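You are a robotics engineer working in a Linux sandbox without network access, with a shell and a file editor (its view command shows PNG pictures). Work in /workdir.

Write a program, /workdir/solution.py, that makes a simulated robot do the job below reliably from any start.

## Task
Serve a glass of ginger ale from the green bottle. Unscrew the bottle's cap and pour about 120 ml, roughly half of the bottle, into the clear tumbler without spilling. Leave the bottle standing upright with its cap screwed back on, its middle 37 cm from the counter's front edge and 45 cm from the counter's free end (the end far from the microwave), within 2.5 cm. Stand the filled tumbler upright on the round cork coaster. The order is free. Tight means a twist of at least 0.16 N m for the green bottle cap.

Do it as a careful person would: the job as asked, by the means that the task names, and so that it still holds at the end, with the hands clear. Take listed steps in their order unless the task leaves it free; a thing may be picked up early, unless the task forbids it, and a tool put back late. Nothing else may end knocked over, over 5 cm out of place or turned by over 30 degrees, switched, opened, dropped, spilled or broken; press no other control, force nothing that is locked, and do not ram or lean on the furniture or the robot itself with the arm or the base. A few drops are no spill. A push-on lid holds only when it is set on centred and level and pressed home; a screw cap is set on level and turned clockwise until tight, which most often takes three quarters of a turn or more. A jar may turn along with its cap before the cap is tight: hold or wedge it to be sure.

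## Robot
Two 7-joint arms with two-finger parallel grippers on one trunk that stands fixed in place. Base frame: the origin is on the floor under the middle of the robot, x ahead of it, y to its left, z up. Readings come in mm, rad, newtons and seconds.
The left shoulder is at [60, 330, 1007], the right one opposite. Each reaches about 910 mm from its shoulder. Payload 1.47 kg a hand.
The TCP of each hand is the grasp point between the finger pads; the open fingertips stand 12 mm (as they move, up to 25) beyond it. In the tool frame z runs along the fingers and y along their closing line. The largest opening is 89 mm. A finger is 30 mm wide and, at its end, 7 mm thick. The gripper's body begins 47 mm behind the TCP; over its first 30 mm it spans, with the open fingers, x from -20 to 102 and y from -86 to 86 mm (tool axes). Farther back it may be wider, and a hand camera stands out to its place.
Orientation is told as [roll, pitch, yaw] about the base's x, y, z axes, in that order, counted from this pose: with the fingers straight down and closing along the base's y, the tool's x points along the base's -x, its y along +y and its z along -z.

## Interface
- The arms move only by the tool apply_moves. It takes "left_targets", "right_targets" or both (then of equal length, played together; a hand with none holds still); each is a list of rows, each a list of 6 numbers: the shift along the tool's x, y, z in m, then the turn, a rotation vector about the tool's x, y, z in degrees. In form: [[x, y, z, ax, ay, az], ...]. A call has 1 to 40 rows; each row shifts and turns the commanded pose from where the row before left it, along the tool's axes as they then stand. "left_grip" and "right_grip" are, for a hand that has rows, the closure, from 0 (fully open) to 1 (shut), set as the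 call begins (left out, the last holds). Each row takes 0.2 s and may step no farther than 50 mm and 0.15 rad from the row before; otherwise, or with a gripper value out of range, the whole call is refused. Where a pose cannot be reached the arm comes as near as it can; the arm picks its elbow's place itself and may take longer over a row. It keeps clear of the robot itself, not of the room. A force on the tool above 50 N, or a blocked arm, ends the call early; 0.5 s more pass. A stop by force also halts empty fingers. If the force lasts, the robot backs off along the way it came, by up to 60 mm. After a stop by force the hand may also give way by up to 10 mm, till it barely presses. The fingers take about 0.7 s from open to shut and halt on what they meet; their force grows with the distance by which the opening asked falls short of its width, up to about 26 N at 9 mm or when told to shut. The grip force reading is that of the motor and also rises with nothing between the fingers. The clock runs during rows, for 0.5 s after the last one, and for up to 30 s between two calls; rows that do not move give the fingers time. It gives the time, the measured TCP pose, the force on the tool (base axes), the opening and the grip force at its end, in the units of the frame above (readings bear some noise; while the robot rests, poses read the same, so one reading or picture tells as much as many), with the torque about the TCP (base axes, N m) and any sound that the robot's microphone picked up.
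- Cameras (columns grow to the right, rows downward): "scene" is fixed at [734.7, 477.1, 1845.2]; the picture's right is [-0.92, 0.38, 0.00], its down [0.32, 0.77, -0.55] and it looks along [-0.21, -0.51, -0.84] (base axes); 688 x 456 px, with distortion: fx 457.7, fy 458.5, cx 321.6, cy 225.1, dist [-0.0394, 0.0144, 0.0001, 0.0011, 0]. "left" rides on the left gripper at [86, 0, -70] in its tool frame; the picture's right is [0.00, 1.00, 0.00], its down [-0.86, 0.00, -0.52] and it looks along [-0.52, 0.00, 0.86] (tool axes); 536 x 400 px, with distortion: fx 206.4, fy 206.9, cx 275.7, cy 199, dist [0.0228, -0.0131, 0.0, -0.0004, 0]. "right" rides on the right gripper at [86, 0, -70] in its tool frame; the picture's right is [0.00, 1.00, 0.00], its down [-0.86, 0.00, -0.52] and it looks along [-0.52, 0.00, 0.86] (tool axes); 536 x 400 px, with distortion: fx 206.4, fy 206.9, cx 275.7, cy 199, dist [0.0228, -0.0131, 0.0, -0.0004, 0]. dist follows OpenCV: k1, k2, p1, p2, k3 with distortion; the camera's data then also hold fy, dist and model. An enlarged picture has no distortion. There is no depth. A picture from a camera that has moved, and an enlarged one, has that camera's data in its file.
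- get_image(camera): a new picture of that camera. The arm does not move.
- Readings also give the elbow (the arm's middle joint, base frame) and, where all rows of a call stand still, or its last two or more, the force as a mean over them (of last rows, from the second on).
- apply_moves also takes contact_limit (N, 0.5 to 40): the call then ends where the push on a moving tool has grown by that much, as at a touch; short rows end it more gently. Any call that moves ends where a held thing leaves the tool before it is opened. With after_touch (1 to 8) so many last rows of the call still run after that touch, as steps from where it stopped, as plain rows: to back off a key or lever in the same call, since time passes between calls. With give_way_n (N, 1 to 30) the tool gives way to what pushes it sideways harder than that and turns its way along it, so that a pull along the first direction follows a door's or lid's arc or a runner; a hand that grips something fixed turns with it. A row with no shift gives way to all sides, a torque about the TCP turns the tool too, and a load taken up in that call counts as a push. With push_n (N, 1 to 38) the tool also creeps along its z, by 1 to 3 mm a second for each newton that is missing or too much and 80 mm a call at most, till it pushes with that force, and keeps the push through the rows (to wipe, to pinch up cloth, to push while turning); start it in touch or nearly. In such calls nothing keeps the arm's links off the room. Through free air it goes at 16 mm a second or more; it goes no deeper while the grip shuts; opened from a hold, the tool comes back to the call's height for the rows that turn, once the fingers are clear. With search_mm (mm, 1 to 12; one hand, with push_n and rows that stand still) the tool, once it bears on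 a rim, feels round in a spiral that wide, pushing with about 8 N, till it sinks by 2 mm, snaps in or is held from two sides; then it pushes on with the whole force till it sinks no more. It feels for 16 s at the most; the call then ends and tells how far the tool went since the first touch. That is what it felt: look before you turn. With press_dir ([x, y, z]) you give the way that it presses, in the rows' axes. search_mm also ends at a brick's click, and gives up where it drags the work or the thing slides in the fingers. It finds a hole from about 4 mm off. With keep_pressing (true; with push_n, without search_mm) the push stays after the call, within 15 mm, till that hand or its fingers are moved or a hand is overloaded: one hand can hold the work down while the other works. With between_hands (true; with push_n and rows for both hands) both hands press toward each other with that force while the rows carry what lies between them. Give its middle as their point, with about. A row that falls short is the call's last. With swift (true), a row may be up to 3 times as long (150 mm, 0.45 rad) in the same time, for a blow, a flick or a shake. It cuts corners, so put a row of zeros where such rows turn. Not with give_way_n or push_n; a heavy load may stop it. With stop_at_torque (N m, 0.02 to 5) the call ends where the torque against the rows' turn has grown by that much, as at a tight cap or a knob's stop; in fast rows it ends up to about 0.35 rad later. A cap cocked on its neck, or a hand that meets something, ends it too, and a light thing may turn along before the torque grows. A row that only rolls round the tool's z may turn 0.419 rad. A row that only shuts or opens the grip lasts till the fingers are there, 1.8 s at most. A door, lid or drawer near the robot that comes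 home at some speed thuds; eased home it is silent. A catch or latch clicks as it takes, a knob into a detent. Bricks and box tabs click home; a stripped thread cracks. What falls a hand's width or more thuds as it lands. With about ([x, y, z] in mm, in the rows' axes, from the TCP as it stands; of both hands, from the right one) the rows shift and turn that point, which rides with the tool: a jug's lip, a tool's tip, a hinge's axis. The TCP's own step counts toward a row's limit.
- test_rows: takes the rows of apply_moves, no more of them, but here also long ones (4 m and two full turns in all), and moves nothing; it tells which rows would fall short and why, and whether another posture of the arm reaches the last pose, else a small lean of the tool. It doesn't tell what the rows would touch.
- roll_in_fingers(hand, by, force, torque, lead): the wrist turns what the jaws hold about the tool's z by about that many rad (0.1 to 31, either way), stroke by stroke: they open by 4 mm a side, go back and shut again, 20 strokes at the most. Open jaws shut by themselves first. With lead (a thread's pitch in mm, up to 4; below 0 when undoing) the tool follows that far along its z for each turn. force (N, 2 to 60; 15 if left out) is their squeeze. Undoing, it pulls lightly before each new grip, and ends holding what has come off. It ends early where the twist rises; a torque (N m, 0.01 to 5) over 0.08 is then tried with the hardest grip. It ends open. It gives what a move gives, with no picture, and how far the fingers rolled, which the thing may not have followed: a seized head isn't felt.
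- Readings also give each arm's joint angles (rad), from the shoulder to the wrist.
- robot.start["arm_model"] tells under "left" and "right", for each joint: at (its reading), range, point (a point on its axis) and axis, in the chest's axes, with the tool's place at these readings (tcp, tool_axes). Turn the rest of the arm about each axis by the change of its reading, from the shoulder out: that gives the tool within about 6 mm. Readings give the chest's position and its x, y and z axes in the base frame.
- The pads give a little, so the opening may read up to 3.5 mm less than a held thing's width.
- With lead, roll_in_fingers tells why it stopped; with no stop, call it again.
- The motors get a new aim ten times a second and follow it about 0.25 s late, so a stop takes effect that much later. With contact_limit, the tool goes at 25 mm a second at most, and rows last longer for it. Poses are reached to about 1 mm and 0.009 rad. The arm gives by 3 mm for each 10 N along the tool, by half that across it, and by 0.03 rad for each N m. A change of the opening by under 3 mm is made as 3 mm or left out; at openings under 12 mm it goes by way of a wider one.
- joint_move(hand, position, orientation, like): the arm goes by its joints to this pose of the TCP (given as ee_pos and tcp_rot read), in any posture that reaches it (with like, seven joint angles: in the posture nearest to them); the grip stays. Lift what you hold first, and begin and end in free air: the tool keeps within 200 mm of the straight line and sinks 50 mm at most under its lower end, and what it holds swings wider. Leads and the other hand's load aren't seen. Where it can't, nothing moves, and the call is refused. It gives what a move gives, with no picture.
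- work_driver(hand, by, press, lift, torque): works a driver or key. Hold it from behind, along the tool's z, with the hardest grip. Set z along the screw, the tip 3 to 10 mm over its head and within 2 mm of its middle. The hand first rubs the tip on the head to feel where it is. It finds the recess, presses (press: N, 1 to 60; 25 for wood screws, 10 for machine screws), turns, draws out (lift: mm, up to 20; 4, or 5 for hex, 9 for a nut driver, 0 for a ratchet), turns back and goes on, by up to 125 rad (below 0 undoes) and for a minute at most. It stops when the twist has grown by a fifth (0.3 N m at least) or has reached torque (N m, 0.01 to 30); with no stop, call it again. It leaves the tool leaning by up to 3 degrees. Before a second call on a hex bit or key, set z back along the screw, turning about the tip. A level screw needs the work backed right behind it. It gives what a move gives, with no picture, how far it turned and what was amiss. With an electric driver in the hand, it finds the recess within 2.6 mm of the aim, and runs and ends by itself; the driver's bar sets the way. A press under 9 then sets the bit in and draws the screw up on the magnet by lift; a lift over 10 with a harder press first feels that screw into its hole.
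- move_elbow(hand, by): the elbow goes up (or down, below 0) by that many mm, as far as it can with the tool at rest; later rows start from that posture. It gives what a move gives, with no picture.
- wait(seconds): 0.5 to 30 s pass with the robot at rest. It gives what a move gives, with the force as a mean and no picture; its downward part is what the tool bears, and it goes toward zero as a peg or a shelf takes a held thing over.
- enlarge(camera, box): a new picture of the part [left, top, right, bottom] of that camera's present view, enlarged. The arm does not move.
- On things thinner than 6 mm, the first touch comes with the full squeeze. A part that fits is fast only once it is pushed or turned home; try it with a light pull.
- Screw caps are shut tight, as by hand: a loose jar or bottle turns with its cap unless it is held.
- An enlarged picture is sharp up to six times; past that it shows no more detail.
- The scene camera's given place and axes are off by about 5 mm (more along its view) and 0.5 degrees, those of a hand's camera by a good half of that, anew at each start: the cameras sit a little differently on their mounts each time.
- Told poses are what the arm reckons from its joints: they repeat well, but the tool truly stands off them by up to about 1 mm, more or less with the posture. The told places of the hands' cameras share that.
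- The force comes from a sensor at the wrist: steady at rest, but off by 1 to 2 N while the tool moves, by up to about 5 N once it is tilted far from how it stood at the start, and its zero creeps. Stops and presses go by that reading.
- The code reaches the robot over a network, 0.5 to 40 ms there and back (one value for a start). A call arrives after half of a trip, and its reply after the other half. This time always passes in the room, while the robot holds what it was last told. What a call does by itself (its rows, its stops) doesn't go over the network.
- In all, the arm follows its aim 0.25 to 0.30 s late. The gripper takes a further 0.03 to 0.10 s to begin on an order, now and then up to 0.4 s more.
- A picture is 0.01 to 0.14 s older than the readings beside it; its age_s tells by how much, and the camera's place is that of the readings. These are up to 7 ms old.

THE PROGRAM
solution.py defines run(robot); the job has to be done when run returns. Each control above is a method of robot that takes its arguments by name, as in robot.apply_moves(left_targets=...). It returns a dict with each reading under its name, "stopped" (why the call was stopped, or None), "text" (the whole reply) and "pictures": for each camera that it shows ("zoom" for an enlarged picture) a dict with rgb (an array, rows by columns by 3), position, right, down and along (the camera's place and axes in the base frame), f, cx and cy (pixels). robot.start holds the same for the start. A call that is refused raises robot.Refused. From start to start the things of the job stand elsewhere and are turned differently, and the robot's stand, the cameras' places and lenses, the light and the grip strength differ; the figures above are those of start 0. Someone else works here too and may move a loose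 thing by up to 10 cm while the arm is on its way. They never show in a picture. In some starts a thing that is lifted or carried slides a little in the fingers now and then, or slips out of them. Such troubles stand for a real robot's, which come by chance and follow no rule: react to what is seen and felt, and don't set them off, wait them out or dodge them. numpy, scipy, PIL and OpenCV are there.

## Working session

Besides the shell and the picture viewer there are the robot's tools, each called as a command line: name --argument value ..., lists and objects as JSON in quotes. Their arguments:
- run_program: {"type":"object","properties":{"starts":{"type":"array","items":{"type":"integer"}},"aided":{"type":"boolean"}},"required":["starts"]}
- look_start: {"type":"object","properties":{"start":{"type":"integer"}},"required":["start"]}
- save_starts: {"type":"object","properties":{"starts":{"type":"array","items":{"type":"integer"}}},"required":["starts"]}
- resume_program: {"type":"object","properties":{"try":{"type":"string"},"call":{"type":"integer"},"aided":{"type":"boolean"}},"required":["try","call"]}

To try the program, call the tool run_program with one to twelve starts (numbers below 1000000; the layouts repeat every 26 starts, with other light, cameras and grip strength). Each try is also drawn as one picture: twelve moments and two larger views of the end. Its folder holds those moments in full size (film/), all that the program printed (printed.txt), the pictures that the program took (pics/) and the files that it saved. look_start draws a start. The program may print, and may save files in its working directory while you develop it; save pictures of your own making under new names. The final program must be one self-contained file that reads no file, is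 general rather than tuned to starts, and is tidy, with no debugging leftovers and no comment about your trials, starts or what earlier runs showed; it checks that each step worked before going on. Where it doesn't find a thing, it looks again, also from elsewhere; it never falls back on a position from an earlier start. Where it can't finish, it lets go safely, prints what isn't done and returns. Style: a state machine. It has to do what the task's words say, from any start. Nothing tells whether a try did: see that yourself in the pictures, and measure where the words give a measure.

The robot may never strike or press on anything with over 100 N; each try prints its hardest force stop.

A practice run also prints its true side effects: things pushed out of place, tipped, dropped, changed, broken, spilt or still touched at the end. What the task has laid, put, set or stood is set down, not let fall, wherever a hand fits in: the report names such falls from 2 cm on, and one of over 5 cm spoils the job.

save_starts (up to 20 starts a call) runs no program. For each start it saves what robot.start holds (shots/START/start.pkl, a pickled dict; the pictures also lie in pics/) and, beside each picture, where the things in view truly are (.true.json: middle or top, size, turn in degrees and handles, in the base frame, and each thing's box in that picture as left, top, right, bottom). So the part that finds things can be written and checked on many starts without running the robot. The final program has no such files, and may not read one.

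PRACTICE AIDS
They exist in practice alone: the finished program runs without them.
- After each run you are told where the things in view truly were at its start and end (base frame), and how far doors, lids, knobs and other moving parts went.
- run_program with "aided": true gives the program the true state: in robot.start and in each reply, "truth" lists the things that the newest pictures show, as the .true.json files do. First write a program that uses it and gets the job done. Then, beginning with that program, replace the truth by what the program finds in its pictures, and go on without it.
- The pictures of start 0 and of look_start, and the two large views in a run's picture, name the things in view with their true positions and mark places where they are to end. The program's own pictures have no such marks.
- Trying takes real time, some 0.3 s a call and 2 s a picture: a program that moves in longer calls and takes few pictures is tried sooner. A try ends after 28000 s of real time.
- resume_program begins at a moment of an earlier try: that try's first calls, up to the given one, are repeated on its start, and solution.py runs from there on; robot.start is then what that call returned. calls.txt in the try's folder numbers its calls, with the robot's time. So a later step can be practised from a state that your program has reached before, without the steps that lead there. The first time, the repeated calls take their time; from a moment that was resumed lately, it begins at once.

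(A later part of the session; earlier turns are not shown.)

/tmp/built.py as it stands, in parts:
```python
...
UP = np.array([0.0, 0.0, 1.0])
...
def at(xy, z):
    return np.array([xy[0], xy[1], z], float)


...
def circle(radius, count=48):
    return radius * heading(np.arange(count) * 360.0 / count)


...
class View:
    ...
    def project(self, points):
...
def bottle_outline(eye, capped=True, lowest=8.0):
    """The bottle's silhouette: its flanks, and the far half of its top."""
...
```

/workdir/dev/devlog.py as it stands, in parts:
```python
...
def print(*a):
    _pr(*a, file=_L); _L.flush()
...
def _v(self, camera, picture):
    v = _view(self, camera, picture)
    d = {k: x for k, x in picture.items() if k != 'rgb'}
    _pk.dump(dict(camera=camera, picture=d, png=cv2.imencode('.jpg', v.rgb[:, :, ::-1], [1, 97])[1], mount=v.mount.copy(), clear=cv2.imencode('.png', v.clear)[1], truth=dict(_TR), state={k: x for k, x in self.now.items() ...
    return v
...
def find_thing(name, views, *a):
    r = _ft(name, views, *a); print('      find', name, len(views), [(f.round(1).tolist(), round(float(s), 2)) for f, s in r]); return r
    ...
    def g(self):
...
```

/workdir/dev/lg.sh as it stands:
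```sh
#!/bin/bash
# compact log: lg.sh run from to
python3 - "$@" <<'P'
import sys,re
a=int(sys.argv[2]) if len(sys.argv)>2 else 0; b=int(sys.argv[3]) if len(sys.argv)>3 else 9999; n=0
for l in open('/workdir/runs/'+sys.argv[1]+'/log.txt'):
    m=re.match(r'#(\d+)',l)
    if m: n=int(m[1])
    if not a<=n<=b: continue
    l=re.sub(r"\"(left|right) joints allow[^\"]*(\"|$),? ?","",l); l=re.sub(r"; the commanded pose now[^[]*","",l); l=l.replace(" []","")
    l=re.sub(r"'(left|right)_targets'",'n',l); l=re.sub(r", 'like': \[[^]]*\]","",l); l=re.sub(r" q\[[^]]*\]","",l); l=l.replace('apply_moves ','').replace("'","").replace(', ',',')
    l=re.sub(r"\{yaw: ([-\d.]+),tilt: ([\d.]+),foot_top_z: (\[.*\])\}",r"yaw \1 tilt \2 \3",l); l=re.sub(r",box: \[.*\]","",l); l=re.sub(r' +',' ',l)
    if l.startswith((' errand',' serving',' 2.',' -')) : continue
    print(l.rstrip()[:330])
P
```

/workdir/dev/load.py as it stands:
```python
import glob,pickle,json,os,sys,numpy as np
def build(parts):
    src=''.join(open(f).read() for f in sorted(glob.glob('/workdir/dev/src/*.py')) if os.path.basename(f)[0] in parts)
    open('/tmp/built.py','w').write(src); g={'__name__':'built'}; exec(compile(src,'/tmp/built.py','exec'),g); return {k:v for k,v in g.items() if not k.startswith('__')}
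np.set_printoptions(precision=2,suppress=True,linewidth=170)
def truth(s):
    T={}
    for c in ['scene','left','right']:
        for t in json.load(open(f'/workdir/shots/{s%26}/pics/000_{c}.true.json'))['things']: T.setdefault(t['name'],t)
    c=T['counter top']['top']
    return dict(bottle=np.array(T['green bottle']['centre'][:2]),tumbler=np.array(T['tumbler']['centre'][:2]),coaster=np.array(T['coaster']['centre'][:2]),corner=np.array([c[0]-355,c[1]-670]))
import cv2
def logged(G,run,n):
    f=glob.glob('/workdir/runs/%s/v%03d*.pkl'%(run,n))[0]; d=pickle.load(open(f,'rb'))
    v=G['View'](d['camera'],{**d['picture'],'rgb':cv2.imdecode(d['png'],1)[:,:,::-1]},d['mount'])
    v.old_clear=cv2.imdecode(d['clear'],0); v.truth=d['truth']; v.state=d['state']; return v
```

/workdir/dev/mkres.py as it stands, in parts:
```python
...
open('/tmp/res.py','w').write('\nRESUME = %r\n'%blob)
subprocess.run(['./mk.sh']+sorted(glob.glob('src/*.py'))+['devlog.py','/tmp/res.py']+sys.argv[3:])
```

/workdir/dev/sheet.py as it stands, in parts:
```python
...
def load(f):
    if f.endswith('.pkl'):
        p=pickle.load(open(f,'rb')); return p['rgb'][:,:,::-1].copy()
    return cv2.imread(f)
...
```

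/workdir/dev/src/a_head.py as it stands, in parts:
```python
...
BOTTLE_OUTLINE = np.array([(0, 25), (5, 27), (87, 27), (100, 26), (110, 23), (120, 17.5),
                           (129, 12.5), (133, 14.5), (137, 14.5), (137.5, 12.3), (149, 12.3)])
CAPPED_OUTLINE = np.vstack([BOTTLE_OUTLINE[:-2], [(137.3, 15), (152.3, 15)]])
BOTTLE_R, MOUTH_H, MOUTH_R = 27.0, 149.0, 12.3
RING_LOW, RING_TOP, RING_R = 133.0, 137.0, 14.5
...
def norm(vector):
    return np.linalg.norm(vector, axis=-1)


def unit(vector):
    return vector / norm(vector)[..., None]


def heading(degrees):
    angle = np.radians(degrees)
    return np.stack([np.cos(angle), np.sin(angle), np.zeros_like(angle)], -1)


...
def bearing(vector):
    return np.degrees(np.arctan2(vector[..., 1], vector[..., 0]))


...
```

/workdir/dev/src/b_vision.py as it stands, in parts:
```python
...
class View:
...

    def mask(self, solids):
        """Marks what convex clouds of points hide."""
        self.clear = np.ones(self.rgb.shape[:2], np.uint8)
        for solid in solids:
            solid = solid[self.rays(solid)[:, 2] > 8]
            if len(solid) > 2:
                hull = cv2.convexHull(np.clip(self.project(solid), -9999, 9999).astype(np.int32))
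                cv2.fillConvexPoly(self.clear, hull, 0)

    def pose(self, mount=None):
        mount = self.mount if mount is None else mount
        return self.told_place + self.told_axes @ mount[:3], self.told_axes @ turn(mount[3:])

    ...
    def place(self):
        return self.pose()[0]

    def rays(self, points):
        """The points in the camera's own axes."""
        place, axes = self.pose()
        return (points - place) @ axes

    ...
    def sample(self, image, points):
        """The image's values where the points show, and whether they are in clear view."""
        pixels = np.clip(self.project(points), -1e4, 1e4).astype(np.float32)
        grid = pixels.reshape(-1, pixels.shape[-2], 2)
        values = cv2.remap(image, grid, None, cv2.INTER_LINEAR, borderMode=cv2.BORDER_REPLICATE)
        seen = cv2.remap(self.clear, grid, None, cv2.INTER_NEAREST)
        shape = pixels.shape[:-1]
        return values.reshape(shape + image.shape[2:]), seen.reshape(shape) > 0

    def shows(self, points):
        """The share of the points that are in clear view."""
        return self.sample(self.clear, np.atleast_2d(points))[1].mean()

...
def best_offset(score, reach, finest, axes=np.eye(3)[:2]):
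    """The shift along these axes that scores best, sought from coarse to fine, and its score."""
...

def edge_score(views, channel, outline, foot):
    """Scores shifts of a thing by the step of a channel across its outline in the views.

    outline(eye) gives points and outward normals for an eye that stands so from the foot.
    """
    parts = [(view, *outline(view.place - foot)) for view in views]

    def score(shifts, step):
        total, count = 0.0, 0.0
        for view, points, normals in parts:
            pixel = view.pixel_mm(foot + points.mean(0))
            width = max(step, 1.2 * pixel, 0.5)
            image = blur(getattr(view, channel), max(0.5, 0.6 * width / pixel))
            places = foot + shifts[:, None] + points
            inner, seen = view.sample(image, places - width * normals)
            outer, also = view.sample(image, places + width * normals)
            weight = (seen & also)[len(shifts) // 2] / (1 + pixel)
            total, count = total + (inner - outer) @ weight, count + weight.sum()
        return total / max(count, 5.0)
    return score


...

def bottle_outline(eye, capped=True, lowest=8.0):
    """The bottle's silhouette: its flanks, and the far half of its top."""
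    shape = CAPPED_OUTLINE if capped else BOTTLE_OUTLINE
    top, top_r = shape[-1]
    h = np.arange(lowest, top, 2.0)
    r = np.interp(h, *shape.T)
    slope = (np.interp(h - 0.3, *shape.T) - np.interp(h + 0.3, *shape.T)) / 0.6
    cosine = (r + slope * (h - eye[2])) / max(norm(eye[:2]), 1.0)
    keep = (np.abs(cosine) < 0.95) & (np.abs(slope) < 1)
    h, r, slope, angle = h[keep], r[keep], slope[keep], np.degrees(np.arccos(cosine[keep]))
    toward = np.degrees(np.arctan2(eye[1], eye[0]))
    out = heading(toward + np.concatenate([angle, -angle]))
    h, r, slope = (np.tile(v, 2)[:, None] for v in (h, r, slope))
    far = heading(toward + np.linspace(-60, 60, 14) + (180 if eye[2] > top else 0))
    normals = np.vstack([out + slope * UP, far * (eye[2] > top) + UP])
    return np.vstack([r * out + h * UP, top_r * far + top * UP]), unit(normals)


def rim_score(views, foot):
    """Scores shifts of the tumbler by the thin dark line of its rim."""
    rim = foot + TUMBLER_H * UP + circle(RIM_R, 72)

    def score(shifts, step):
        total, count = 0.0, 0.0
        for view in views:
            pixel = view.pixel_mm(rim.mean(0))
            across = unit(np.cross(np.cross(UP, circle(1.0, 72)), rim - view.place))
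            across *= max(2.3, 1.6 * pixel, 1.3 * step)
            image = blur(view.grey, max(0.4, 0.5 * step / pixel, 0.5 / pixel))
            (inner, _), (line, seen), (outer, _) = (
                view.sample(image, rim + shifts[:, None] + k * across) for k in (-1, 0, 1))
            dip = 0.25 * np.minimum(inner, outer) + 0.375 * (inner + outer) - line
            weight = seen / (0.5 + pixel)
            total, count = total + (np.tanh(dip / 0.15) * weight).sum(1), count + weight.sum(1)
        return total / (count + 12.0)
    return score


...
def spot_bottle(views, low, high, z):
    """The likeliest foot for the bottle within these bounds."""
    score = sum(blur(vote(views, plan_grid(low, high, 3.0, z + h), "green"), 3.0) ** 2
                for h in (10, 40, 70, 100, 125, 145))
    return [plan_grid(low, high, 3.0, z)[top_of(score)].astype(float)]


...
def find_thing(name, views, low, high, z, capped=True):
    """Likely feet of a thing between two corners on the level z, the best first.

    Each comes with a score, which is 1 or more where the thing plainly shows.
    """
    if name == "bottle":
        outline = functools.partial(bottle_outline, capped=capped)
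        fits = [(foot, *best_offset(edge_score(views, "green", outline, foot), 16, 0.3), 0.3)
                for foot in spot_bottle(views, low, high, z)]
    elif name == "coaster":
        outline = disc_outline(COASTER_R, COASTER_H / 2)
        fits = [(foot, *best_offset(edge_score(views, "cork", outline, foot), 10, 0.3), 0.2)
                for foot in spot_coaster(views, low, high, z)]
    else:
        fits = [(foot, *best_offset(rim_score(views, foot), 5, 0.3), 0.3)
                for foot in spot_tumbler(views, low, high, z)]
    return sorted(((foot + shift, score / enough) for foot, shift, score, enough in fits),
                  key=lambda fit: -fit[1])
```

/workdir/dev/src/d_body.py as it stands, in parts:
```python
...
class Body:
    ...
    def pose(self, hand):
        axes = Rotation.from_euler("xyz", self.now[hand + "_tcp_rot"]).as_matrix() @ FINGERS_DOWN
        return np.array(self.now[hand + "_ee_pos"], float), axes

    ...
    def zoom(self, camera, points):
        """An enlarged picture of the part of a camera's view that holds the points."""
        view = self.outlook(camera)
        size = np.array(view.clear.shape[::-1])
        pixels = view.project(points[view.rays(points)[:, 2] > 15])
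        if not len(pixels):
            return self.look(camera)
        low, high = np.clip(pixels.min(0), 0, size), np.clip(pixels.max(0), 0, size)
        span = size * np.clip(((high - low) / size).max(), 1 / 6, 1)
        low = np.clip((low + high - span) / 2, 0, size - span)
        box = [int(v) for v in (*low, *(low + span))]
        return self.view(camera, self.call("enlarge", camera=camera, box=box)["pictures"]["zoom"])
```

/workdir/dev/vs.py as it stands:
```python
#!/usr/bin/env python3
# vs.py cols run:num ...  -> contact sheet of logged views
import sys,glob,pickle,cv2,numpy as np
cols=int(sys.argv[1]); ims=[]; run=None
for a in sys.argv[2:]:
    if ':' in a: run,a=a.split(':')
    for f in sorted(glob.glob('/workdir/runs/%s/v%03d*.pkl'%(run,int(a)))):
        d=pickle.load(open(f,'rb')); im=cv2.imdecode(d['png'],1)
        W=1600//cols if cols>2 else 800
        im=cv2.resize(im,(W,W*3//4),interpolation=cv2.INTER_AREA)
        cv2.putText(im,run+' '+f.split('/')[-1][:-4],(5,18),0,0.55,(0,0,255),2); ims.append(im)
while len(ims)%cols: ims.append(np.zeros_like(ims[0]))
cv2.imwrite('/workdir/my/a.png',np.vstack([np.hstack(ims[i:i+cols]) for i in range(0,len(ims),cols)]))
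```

```bash
cd /workdir/dev && ./lg.sh 012_start0 45 58 | cut -c1-240
```

```text
#45 t=133.6 (4s) wait {seconds: 0.5} | l p[349.9,520.0,1215.5] w30.4 F[0.37,-0.33,0.1] T[0.05,0.05,-0.01] | r p[431.4,180.3,983.2] w52.0 F[-0.67,0.81,0.88] T[-0.2,0.01,-0.09]
 truth green bottle [ 431. 179. 1000.] yaw 30.0 tilt 0 [925.0,1074.0]
 truth tumbler [545. -47. 971.] yaw 110.0 tilt 0 [925.0,1017.0]
 truth coaster [438. 301. 928.] yaw -22.0 tilt 0 [925.0,931.0]
 truth green bottle cap [ 350. 520. 1197.] yaw -4.0 tilt 1 [1189.0,1205.0]
#46 t=134.6 (4s) wait {seconds: 0.5} | l p[349.9,520.0,1215.5] w30.4 F[0.37,-0.33,0.09] T[0.03,0.06,-0.01] | r p[431.4,180.3,983.2] w52.0 F[-0.67,0.82,0.88] T[-0.17,0.0,-0.1]
#47 t=135.4 (3s) {n: 1} | r p[428.2,185.7,1009.8] w52.0 F[-0.7,1.4,-1.4] T[-0.17,0.03,-0.11]
 truth green bottle [ 427. 185. 1026.] yaw 30.0 tilt 0 [951.0,1101.0]
#48 t=136.4 (3s) wait {seconds: 0.5} | l p[350.0,520.0,1215.5] w30.4 F[0.3,-0.24,0.07] T[0.04,0.05,-0.01] | r p[428.2,185.7,1010.1] w52.0 F[-0.59,1.3,-1.62] T[-0.13,0.03,-0.09]
#49 t=138.8 (11s) {n: 7,contact_limit: 1.8} | r p[432.6,149.7,1010.6] w52.4 F[-0.2,1.5,0.9] T[-0.19,0.05,-0.12] STOP stopped in row 2 (right hand): the force on the tool changed by as much as was asked["stopped in row 2 (right hand): the fo
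 truth green bottle [ 433. 154. 1000.] yaw 32.0 tilt 0 [925.0,1074.0]
#50 t=139.8 (3s) wait {seconds: 0.5} | l p[349.9,520.0,1215.5] w30.4 F[0.01,-0.35,0.08] T[0.05,0.0,-0.01] | r p[432.5,149.5,1010.7] w52.0 F[0.08,1.41,1.63] T[-0.21,0.05,-0.11]
#51 t=139.8 (3s) get_image {camera: right}
stopped in row 2 (right hand): the force on the tool changed by as much as was asked[432.5,149.5,1010.7] [0.08,1.41,1.63] 52.0 [ 433. 154. 1000.]
#52 t=140.8 (4s) {n: 6,contact_limit: 1.8} | r p[431.5,148.8,1010.8] w52.0 F[-1.7,0.2,2.0] T[-0.22,0.14,-0.12] STOP stopped in row 1 (right hand): the force on the tool changed by as much as was asked["stopped in row 1 (right hand): the for
 truth green bottle [ 432. 153. 1000.] yaw 32.0 tilt 0 [925.0,1074.0]
#53 t=141.8 (4s) wait {seconds: 0.5} | l p[350.0,519.9,1215.6] w30.4 F[0.18,-0.23,0.08] T[0.04,0.02,-0.01] | r p[431.5,148.8,1010.8] w52.0 F[-1.54,0.54,1.59] T[-0.22,0.14,-0.12]
#54 t=141.8 (2s) get_image {camera: right}
stopped in row 1 (right hand): the force on the tool changed by as much as was asked[431.5,148.8,1010.8] [-1.54,0.54,1.59] 52.0 [ 432. 153. 1000.]
#55 t=143.1 (4s) {n: 6,contact_limit: 1.8} | r p[433.0,144.0,1010.5] w52.0 F[-0.1,1.6,0.8] T[-0.17,0.07,-0.1] STOP stopped in row 1 (right hand): the force on the tool changed by as much as was asked["stopped in row 1 (right hand): the forc
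 truth green bottle [ 434. 148. 1000.] yaw 31.0 tilt 0 [925.0,1074.0]
#56 t=144.1 (3s) wait {seconds: 0.5} | l p[350.0,520.0,1215.5] w30.4 F[0.24,-0.13,-0.09] T[0.02,0.04,-0.01] | r p[432.9,144.1,1010.5] w52.0 F[-0.11,1.28,1.0] T[-0.21,0.07,-0.1]
#57 t=144.1 (2s) get_image {camera: right}
stopped in row 1 (right hand): the force on the tool changed by as much as was asked[432.9,144.1,1010.5] [-0.11,1.28,1.0] 52.0 [ 434. 148. 1000.]
#58 t=145.1 (4s) {n: 2,contact_limit: 1.8} | r p[432.3,144.3,1010.6] w52.0 F[-0.5,1.4,1.1] T[-0.19,0.07,-0.12] STOP stopped in row 1 (right hand): the force on the tool changed by as much as was asked["stopped in row 1 (right hand): the for
 truth green bottle [ 433. 149. 1000.] yaw 32.0 tilt 0 [925.0,1074.0]
```

```bash
cd /workdir/dev && ./lg.sh 009_start13 10 40 | cut -c1-170 | grep -v "^#.*joint_move\|n: " | head -40; ./vs.py 4 009_start13:14 15 16 17 18 19 20 21 118 119 121
```

```text
#10 t=9.1 (2s) get_image {camera: right}
 find bottle 9 [([735.2,-147.4,923.6],2.04)]
 find coaster 9 [([720.0,190.8,923.6],1.86)]
 find tumbler 9 [([577.8,65.0,923.6],1.39),([621.5,-324.3,923.6],0.1),([432.7,169.7,923.6],0.02)]
#11 t=9.1 (11s) enlarge {camera: right}
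 find tumbler 1 [([577.5,64.0,923.6],1.4),([601.3,58.5,923.6],0.26),([582.8,41.7,923.6],0.24)]
 corner [ 384. -549. 923.59] {left: array([-1.97,-2.6 ,-5.94,-0. ,-0. , 0. ]),right: array([ 1.18,-1.36, 2.69,-0. , 0. , 0.01]),scene: array([ 2.61,-2.8 ,-0.73,-0. , 0.01
===== decide
===== transfer
#14 t=27.9 (2s) enlarge {camera: right}
 find tumbler 1 [([577.3,63.7,923.6],2.7),([596.7,35.5,923.6],0.23),([598.7,61.0,923.6],0.17)]
#16 t=29.1 (2s) enlarge {camera: right}
 find tumbler 1 [([578.1,63.7,923.6],2.63),([605.0,39.4,923.6],0.23),([553.3,88.7,923.6],0.15)]
 truth tumbler [ 579. 64. 1002.] yaw 42.0 tilt 1 [955.0,1049.0]
#20 t=33.4 (2s) get_image {camera: right}
 truth tumbler [ 722. 192. 1004.] yaw 43.0 tilt 1 [957.0,1051.0]
#22 t=35.6 (2s) enlarge {camera: right}
 find coaster 1 [([721.9,189.9,923.6],2.12)]
 truth tumbler [ 722. 191. 1002.] yaw 43.0 tilt 0 [955.0,1048.0]
 truth tumbler [724. 191. 977.] yaw 43.0 tilt 0 [931.0,1023.0]
#27 t=41.3 (2s) enlarge {camera: right}
 find tumbler 1 [([723.0,189.4,929.6],2.43),([702.5,163.2,929.6],0.4),([710.1,211.2,929.6],0.16)]
===== decide
===== transfer
#32 t=54.2 (2s) enlarge {camera: right}
 find bottle 1 [([736.8,-143.7,923.6],0.9)]
#33 t=54.2 (3s) enlarge {camera: right}
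 find bottle 1 [([733.3,-149.7,923.6],1.89)]
#35 t=55.8 (2s) enlarge {camera: right}
 find bottle 1 [([727.6,-160.2,923.6],0.7)]
#36 t=55.8 (2s) enlarge {camera: right}
 find bottle 1 [([831.8,-57.7,923.6],0.36)]
transfer: the bottle does not show where it stood
===== recover
#38 t=57.2 (2s) enlarge {camera: right}
 find bottle 1 [([735.9,-146.0,923.6],1.3)]
#39 t=57.2 (3s) enlarge {camera: right}
 find coaster 1 [([721.9,188.9,923.6],1.36)]
#40 t=57.2 (2s) enlarge {camera: right}
 find tumbler 1 [([723.0,191.1,929.6],1.88),([741.8,169.4,929.6],0.26),([707.8,213.6,929.6],0.16)]
```

View /workdir/my/a.png

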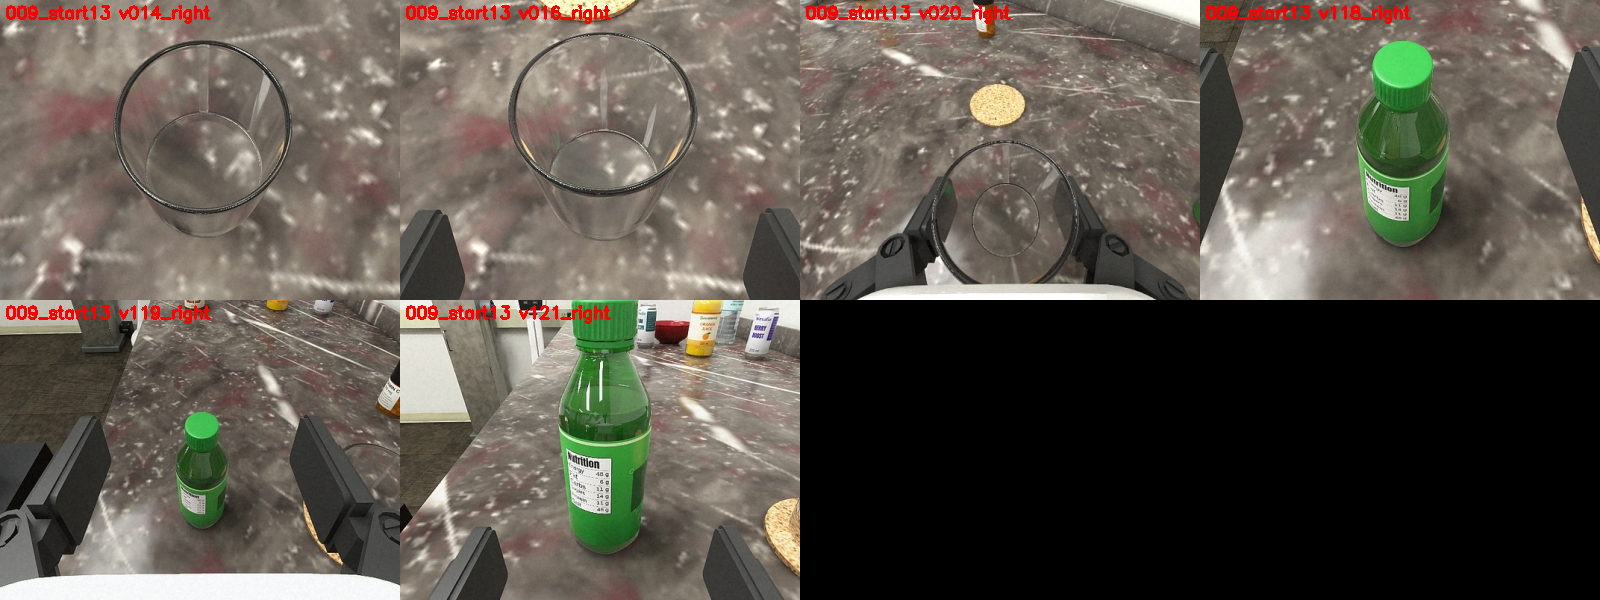

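```bash
cd /workdir/dev && cat > t_sil.py <<'E'
from load import *
G=build('abc'); globals().update(G)
ims=[];gs=[]
for run,n in [('009_start13',32),('009_start13',35),('009_start13',121),('011_start1',15),('011_start6',15),('011_start7',16)]:
    v=logged(G,run,n); foot=at(v.truth['green bottle'],925)
    p,_=bottle_outline(v.place-foot)
    a=cv2.resize(v.rgb[:,:,::-1].copy(),None,fx=1.5,fy=1.5); g=cv2.cvtColor(cv2.resize((v.green*255).astype(np.uint8),None,fx=1.5,fy=1.5),cv2.COLOR_GRAY2BGR)
    for u in (v.project(foot+p)+0.5)*1.5-0.5:
        for im in (a,g): cv2.circle(im,tuple(int(round(x)) for x in u),1,(0,0,255),-1)
    c=int(v.project(foot+70*UP)[0]*1.5); c=np.clip(c,135,660)
    ims.append(a[:585,c-133:c+133]); gs.append(g[:585,c-133:c+133])
cv2.imwrite('/workdir/my/a.png',np.vstack([np.hstack(ims),np.hstack(gs)]))
E
python3 t_sil.py
```

```text
(no output)
```

View /workdir/my/a.png

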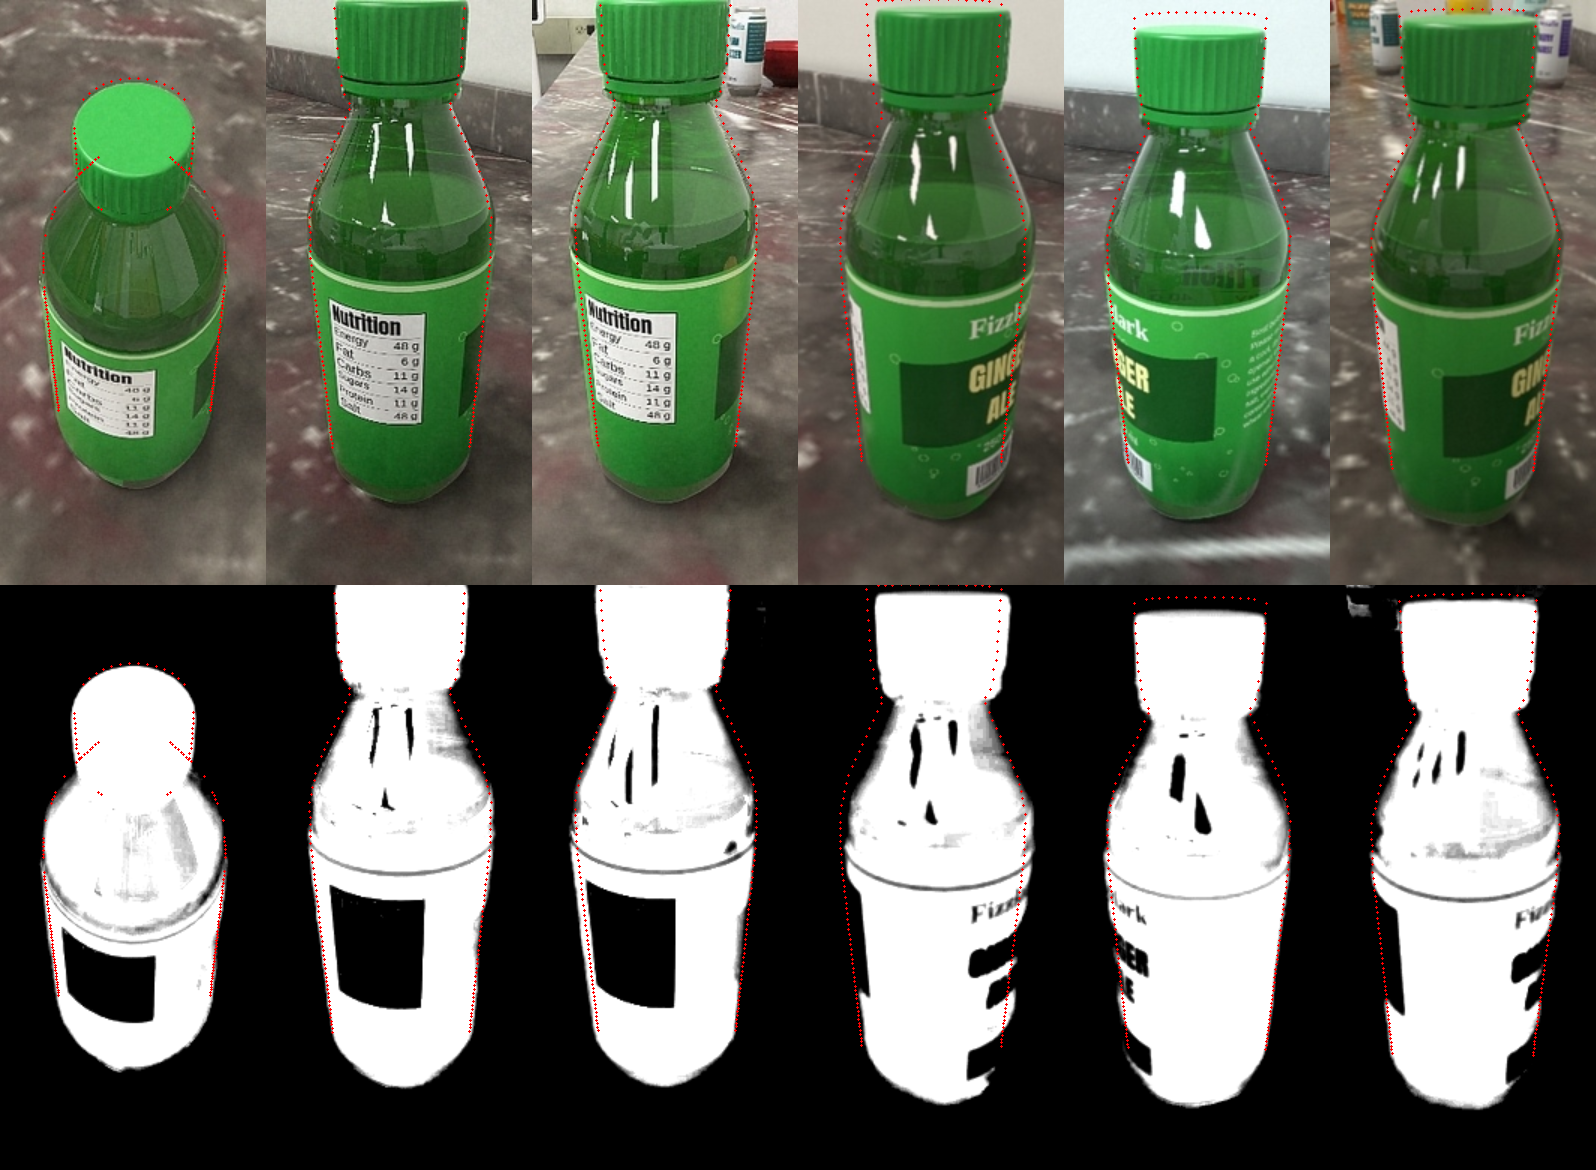

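```bash
cd /workdir/dev && python3 - <<'E'
p='src/b_vision.py'; s=open(p).read()
a=s.index('    def mask(self, solids):'); b=s.index('    def pose(self, mount=None):')
s=s[:a]+'''    def mask(self, solids):
        """Notes for each pixel how far the view is free of these convex clouds of points."""
        self.free = np.full(self.rgb.shape[:2], 1e5, np.float32)
        solids = [solid[self.rays(solid)[:, 2] > 8] for solid in solids]
        solids = [(self.rays(solid)[:, 2].min(), solid) for solid in solids if len(solid) > 2]
        for depth, solid in sorted(solids, key=lambda pair: -pair[0]):
            hull = cv2.convexHull(np.clip(self.project(solid), -9999, 9999).astype(np.int32))
            cv2.fillConvexPoly(self.free, hull, float(depth))

'''+s[b:]
s=s.replace('''        seen = cv2.remap(self.clear, grid, None, cv2.INTER_NEAREST)
        shape = pixels.shape[:-1]
        return values.reshape(shape + image.shape[2:]), seen.reshape(shape) > 0
''','''        shape = pixels.shape[:-1]
        free = cv2.remap(self.free, grid, None, cv2.INTER_NEAREST).reshape(shape)
        return values.reshape(shape + image.shape[2:]), free > np.abs(self.rays(points)[..., 2])
''').replace("self.sample(self.clear, np","self.sample(self.free, np")
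s=s.replace('''def edge_score(views, channel, outline, foot):
    """Scores shifts of a thing by the step of a channel across its outline in the views.

    outline(eye) gives points and outward normals for an eye that stands so from the foot.
''','''def edge_score(views, channel, outline, foot, slack=0.5):
    """Scores shifts of a thing by the step of a channel across its outline in the views.

    outline(eye) gives points and outward normals for an eye that stands so from the foot,
    true to within slack.
''').replace("width = max(step, 1.2 * pixel, 0.5)","width = max(step, 1.2 * pixel, slack)")
a=s.index('def bottle_outline('); b=s.index('def rim_score(')
s=s[:a]+'''def bottle_outline(eye, capped=True, lowest=0.0):
    """The bottle's silhouette from a height up: its flanks, its top, and its foot if that is in."""
    shape = CAPPED_OUTLINE if capped else BOTTLE_OUTLINE
    top, top_r = shape[-1]
    h = np.concatenate([np.arange(8.0, LABEL_TOP, 5.0), np.arange(LABEL_TOP, top, 1.5)])
    r = np.interp(h, *shape.T)
    slope = (np.interp(h - 0.3, *shape.T) - np.interp(h + 0.3, *shape.T)) / 0.6
    cosine = (r + slope * (h - eye[2])) / max(norm(eye[:2]), 1.0)
    keep = (np.abs(cosine) < 0.95) & (np.abs(slope) < 1)
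    h, r, slope, angle = h[keep], r[keep], slope[keep], np.degrees(np.arccos(cosine[keep]))
    out = heading(bearing(eye) + np.concatenate([angle, -angle]))
    h, r, slope = (np.tile(v, 2)[:, None] for v in (h, r, slope))
    near = heading(bearing(eye) + np.linspace(-60, 60, 16))
    far = -near if eye[2] > top else near
    points = np.vstack([r * out + h * UP, top_r * far + top * UP, (BOTTLE_R - 1.5) * near + 4 * UP])
    normals = np.vstack([out + slope * UP, far * (eye[2] > top) + UP, near - UP])
    return points[points[:, 2] > lowest], unit(normals[points[:, 2] > lowest])


'''+s[b:]
s=s.replace('best_offset(edge_score(views, "green", outline, foot), 16, 0.3), 0.3)','best_offset(edge_score(views, "green", outline, foot, 1.5), 25, 0.3), 0.3)')
open(p,'w').write(s)
p='src/a_head.py'; s=open(p).read()
s=s.replace("BOTTLE_R, MOUTH_H, MOUTH_R = 27.0, 149.0, 12.3","BOTTLE_R, MOUTH_H, MOUTH_R, LABEL_TOP = 27.0, 149.0, 12.3, 91.0")
open(p,'w').write(s)
p='src/d_body.py'; s=open(p).read()
s=s.replace("view.clear.shape","view.free.shape"); open(p,'w').write(s)
p='devlog.py'; s=open(p).read()
s=s.replace("clear=cv2.imencode('.png', v.clear)[1]","clear=cv2.imencode('.png', np.clip(v.free/8, 0, 255).astype(np.uint8))[1]"); open(p,'w').write(s)
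E
cat >> load.py <<'E'
import types
_B={}
def masked(G,run,n):
    v=logged(G,run,n); s=v.state
    if 'arm_model' not in s: s={**pickle.load(open('/workdir/shots/0/start.pkl','rb')),**s}
    b=G['Body'].__new__(G['Body']); b.now=s
    b.arms={h:G['Arm'](s['arm_model'][h],s['chest position'],s['chest axes']) for h in G['HANDS']}
    v.mask(b.solids(v.camera)); v.body=b; return v
def finds(name,pat='0*'):
    import re
    for f in sorted(glob.glob('/workdir/runs/%s/log.txt'%pat)):
        n=0; run=f.split('/')[-2]
        for l in open(f):
            m=re.match(r'#(\d+)',l)
            if m: n=int(m[1])
            if l.strip().startswith('find %s 1 '%name): yield run,n,eval(l.strip().split(' ',3)[3])
E
cat > t_bot.py <<'E'
from load import *
G=build('abcd'); globals().update(G)
items=[(r,n,o) for r,n,o in finds('bottle','009*')]+[('011_start%d'%s,int(sorted(glob.glob('/workdir/runs/011_start%d/v*.pkl'%s))[-2].split('/v')[-1][:3]),[([0,0,924],0)]) for s in [1,3,4,6,7,8,9,11,26,28,31,39]]
seen=set()
for run,n,old in items:
    v=masked(G,run,n); t=at(v.truth['green bottle'],old[0][0][2])
    key=(run,tuple((v.place/20).round()),round(v.focal[0]/50))
    if key in seen: continue
    seen.add(key)
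    g=spot_bottle([v],t[:2]-22,t[:2]+28,t[2])[0]
    (f,sc),=find_thing('bottle',[v],t[:2]-22,t[:2]+28,t[2])
    (f2,sc2),=find_thing('bottle',[v],t[:2]+[60,40],t[:2]+[110,90],t[2])
    d=unit((t-v.place)*(1,1,0)); e=np.cross(UP,d)
    print(run,n,v.camera,'dist %.0f h %.0f f%.0f'%(norm((t-v.place)[:2]),v.place[2]-925,v.focal[0]),'guess %.0f'%norm(g-t),'along %.1f across %.1f score %.2f'%((f-t)@d,(f-t)@e,sc),'old %.1f %.2f'%(norm(np.array(old[0][0])-t),old[0][1]),'false %.2f'%sc2)
E
python3 t_bot.py
```

```text
009_start0 14 right dist 15 h 327 f678 guess 4 along 0.4 across 0.8 score 0.98 old 1.1 1.38 false 0.00
009_start0 16 right dist 14 h 326 f667 guess 1 along 1.1 across 0.8 score 1.22 old 0.8 1.50 false 0.00
009_start0 26 right dist 14 h 328 f678 guess 4 along -6.4 across 7.2 score 0.91 old 3.0 1.02 false 0.15
009_start0 29 right dist 145 h 316 f562 guess 5 along 2.5 across -0.7 score 1.89 old 3.2 1.16 false 0.07
009_start0 31 right dist 139 h 158 f355 guess 2 along 2.8 across -1.2 score 1.92 old 1.7 1.12 false 0.40
009_start0 98 right dist 144 h 316 f558 guess 5 along 2.0 across -1.5 score 1.86 old 3.1 1.21 false 0.03
009_start0 100 right dist 139 h 158 f352 guess 2 along 2.6 across -1.2 score 1.92 old 2.1 1.44 false 0.00
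009_start0 110 right dist 143 h 159 f352 guess 23 along 1.6 across -0.3 score 1.92 old 3.9 1.01 false 0.69
009_start0 114 scene dist 729 h 921 f2709 guess 7 along -0.9 across -0.5 score 2.15 old 5.3 1.33 false 0.04
009_start13 32 right dist 140 h 315 f554 guess 31 along -0.7 across 0.3 score 2.19 old 3.4 0.90 false 0.49
009_start13 33 right dist 140 h 315 f309 guess 27 along -0.8 across 0.4 score 2.00 old 3.8 1.89 false 0.43
009_start13 35 right dist 143 h 157 f345 guess 37 along -0.6 across -0.3 score 2.44 old 15.6 0.70 false 0.58
009_start13 36 right dist 144 h 157 f195 guess 37 along -0.6 across -0.1 score 2.31 old 131.0 0.36 false 0.46
009_start13 100 right dist 145 h 157 f346 guess 5 along 0.5 across 0.7 score 2.40 old 19.3 0.51 false 0.00
009_start13 101 right dist 145 h 157 f195 guess 5 along 0.8 across 0.9 score 2.11 old 110.1 0.47 false 0.00
009_start13 103 right dist 145 h 315 f558 guess 26 along 0.3 across 1.2 score 2.05 old 1.9 1.38 false 0.03
009_start13 119 right dist 141 h 315 f315 guess 20 along -0.2 across 1.2 score 1.83 old 4.5 1.78 false 0.03
009_start13 171 right dist 143 h 314 f554 guess 17 along 0.1 across 1.2 score 1.98 old 1.8 1.18 false 0.03
009_start13 173 right dist 139 h 157 f345 guess 8 along -0.0 across 0.3 score 2.36 old 16.6 0.58 false 0.00
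009_start13 174 right dist 139 h 157 f195 guess 5 along 0.3 across 0.6 score 2.13 old 80.9 0.62 false 0.00
009_start13 191 right dist 138 h 315 f310 guess 17 along -0.3 across 1.1 score 1.80 old 4.4 1.78 false 0.02
009_start13 343 right dist 142 h 158 f345 guess 37 along -0.5 across 0.1 score 2.49 old 12.7 0.81 false 0.49
009_start13 344 right dist 142 h 158 f195 guess 37 along -0.6 across 0.3 score 2.32 old 124.0 0.47 false 0.42
009_start2 31 right dist 144 h 316 f566 guess 31 along -1.3 across 0.2 score 1.82 old 1.6 1.38 false 0.64
009_start2 33 right dist 144 h 159 f352 guess 37 along -1.3 across -0.4 score 2.29 old 4.1 1.23 false 0.45
009_start2 43 right dist 140 h 158 f353 guess 26 along -0.0 across 0.5 score 2.38 old 8.2 1.07 false 0.00
009_start2 47 right dist 134 h 314 f558 guess 23 along -0.6 across 0.7 score 1.82 old 0.8 1.27 false 0.10
009_start2 49 right dist 144 h 159 f354 guess 27 along -0.5 across 0.2 score 2.26 old 4.3 1.10 false 0.36
009_start2 96 right dist 142 h 158 f195 guess 27 along 0.2 across 0.1 score 2.21 old 86.1 0.42 false 0.31
009_start2 121 right dist 48 h 334 f732 guess 2 along 3.9 across 1.2 score 1.30 old 3.5 1.13 false 0.20
009_start2 123 right dist 44 h 320 f689 guess 3 along 3.1 across 0.8 score 1.40 old 2.9 1.41 false 0.20
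009_start2 133 right dist 45 h 320 f689 guess 3 along 3.9 across 0.3 score 1.18 old 2.5 0.93 false 0.20
009_start2 134 right dist 45 h 320 f234 guess 3 along 0.2 across -1.5 score 1.19 old 3.4 1.37 false 0.17
009_start2 138 scene dist 262 h 959 f2583 guess 6 along -0.4 across 0.0 score 1.82 old 0.6 1.30 false 0.65
009_start5 33 right dist 106 h 334 f678 guess 14 along -0.5 across -0.6 score 2.11 old 1.2 1.48 false 0.02
009_start5 35 right dist 106 h 298 f587 guess 23 along -0.5 across -0.8 score 2.15 old 1.3 1.37 false 0.04
009_start5 45 right dist 107 h 297 f594 guess 22 along 0.2 across -0.5 score 1.93 old 0.4 1.33 false 0.12
009_start5 50 right dist 148 h 316 f569 guess 4 along 0.1 across -1.8 score 1.84 old 2.1 1.18 false 0.05
009_start5 52 right dist 150 h 157 f363 guess 6 along -0.4 across -1.3 score 1.97 old 2.7 1.31 false 0.01
009_start5 102 right dist 152 h 315 f569 guess 24 along 0.4 across -0.7 score 1.73 old 5.4 0.81 false 0.05
009_start5 103 right dist 152 h 315 f327 guess 19 along 0.8 across -0.6 score 1.60 old 0.9 1.40 false 0.05
009_start5 105 right dist 149 h 158 f363 guess 6 along -0.3 across -0.8 score 2.02 old 2.3 1.36 false 0.00
009_start5 115 right dist 151 h 158 f363 guess 26 along -1.4 across -1.1 score 2.11 old 3.6 1.32 false 0.40
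011_start1 15 right dist 140 h 157 f345 guess 33 along -1.0 across -2.1 score 1.93 old 773.0 0.00 false 0.48
011_start3 15 right dist 147 h 160 f361 guess 37 along -2.0 across 0.9 score 2.50 old 816.5 0.00 false 0.47
011_start4 23 right dist 145 h 160 f356 guess 26 along -1.2 across -0.9 score 2.40 old 707.2 0.00 false 0.13
011_start6 15 right dist 139 h 160 f342 guess 27 along -2.0 across 0.3 score 1.99 old 801.1 0.00 false 0.50
011_start7 16 right dist 136 h 161 f348 guess 26 along 0.4 across -0.2 score 2.07 old 673.6 0.00 false 0.22
011_start8 15 right dist 143 h 156 f350 guess 37 along 0.0 across -0.1 score 2.13 old 734.9 0.00 false 0.55
011_start9 16 right dist 139 h 156 f345 guess 31 along -1.2 across -0.6 score 2.13 old 788.4 0.00 false 0.52
011_start11 15 right dist 147 h 159 f356 guess 37 along -2.2 across -1.8 score 2.45 old 861.3 0.00 false 0.44
011_start26 15 right dist 145 h 163 f360 guess 31 along -0.1 across -0.3 score 2.50 old 764.3 0.00 false 0.46
011_start28 15 right dist 142 h 158 f345 guess 37 along -1.5 across -1.4 score 2.53 old 834.5 0.00 false 0.53
011_start31 15 right dist 139 h 158 f346 guess 31 along -1.2 across -1.3 score 2.23 old 946.9 0.00 false 0.47
011_start39 16 right dist 135 h 155 f332 guess 28 along 0.1 across 0.2 score 2.37 old 750.5 0.00 false 0.40
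```

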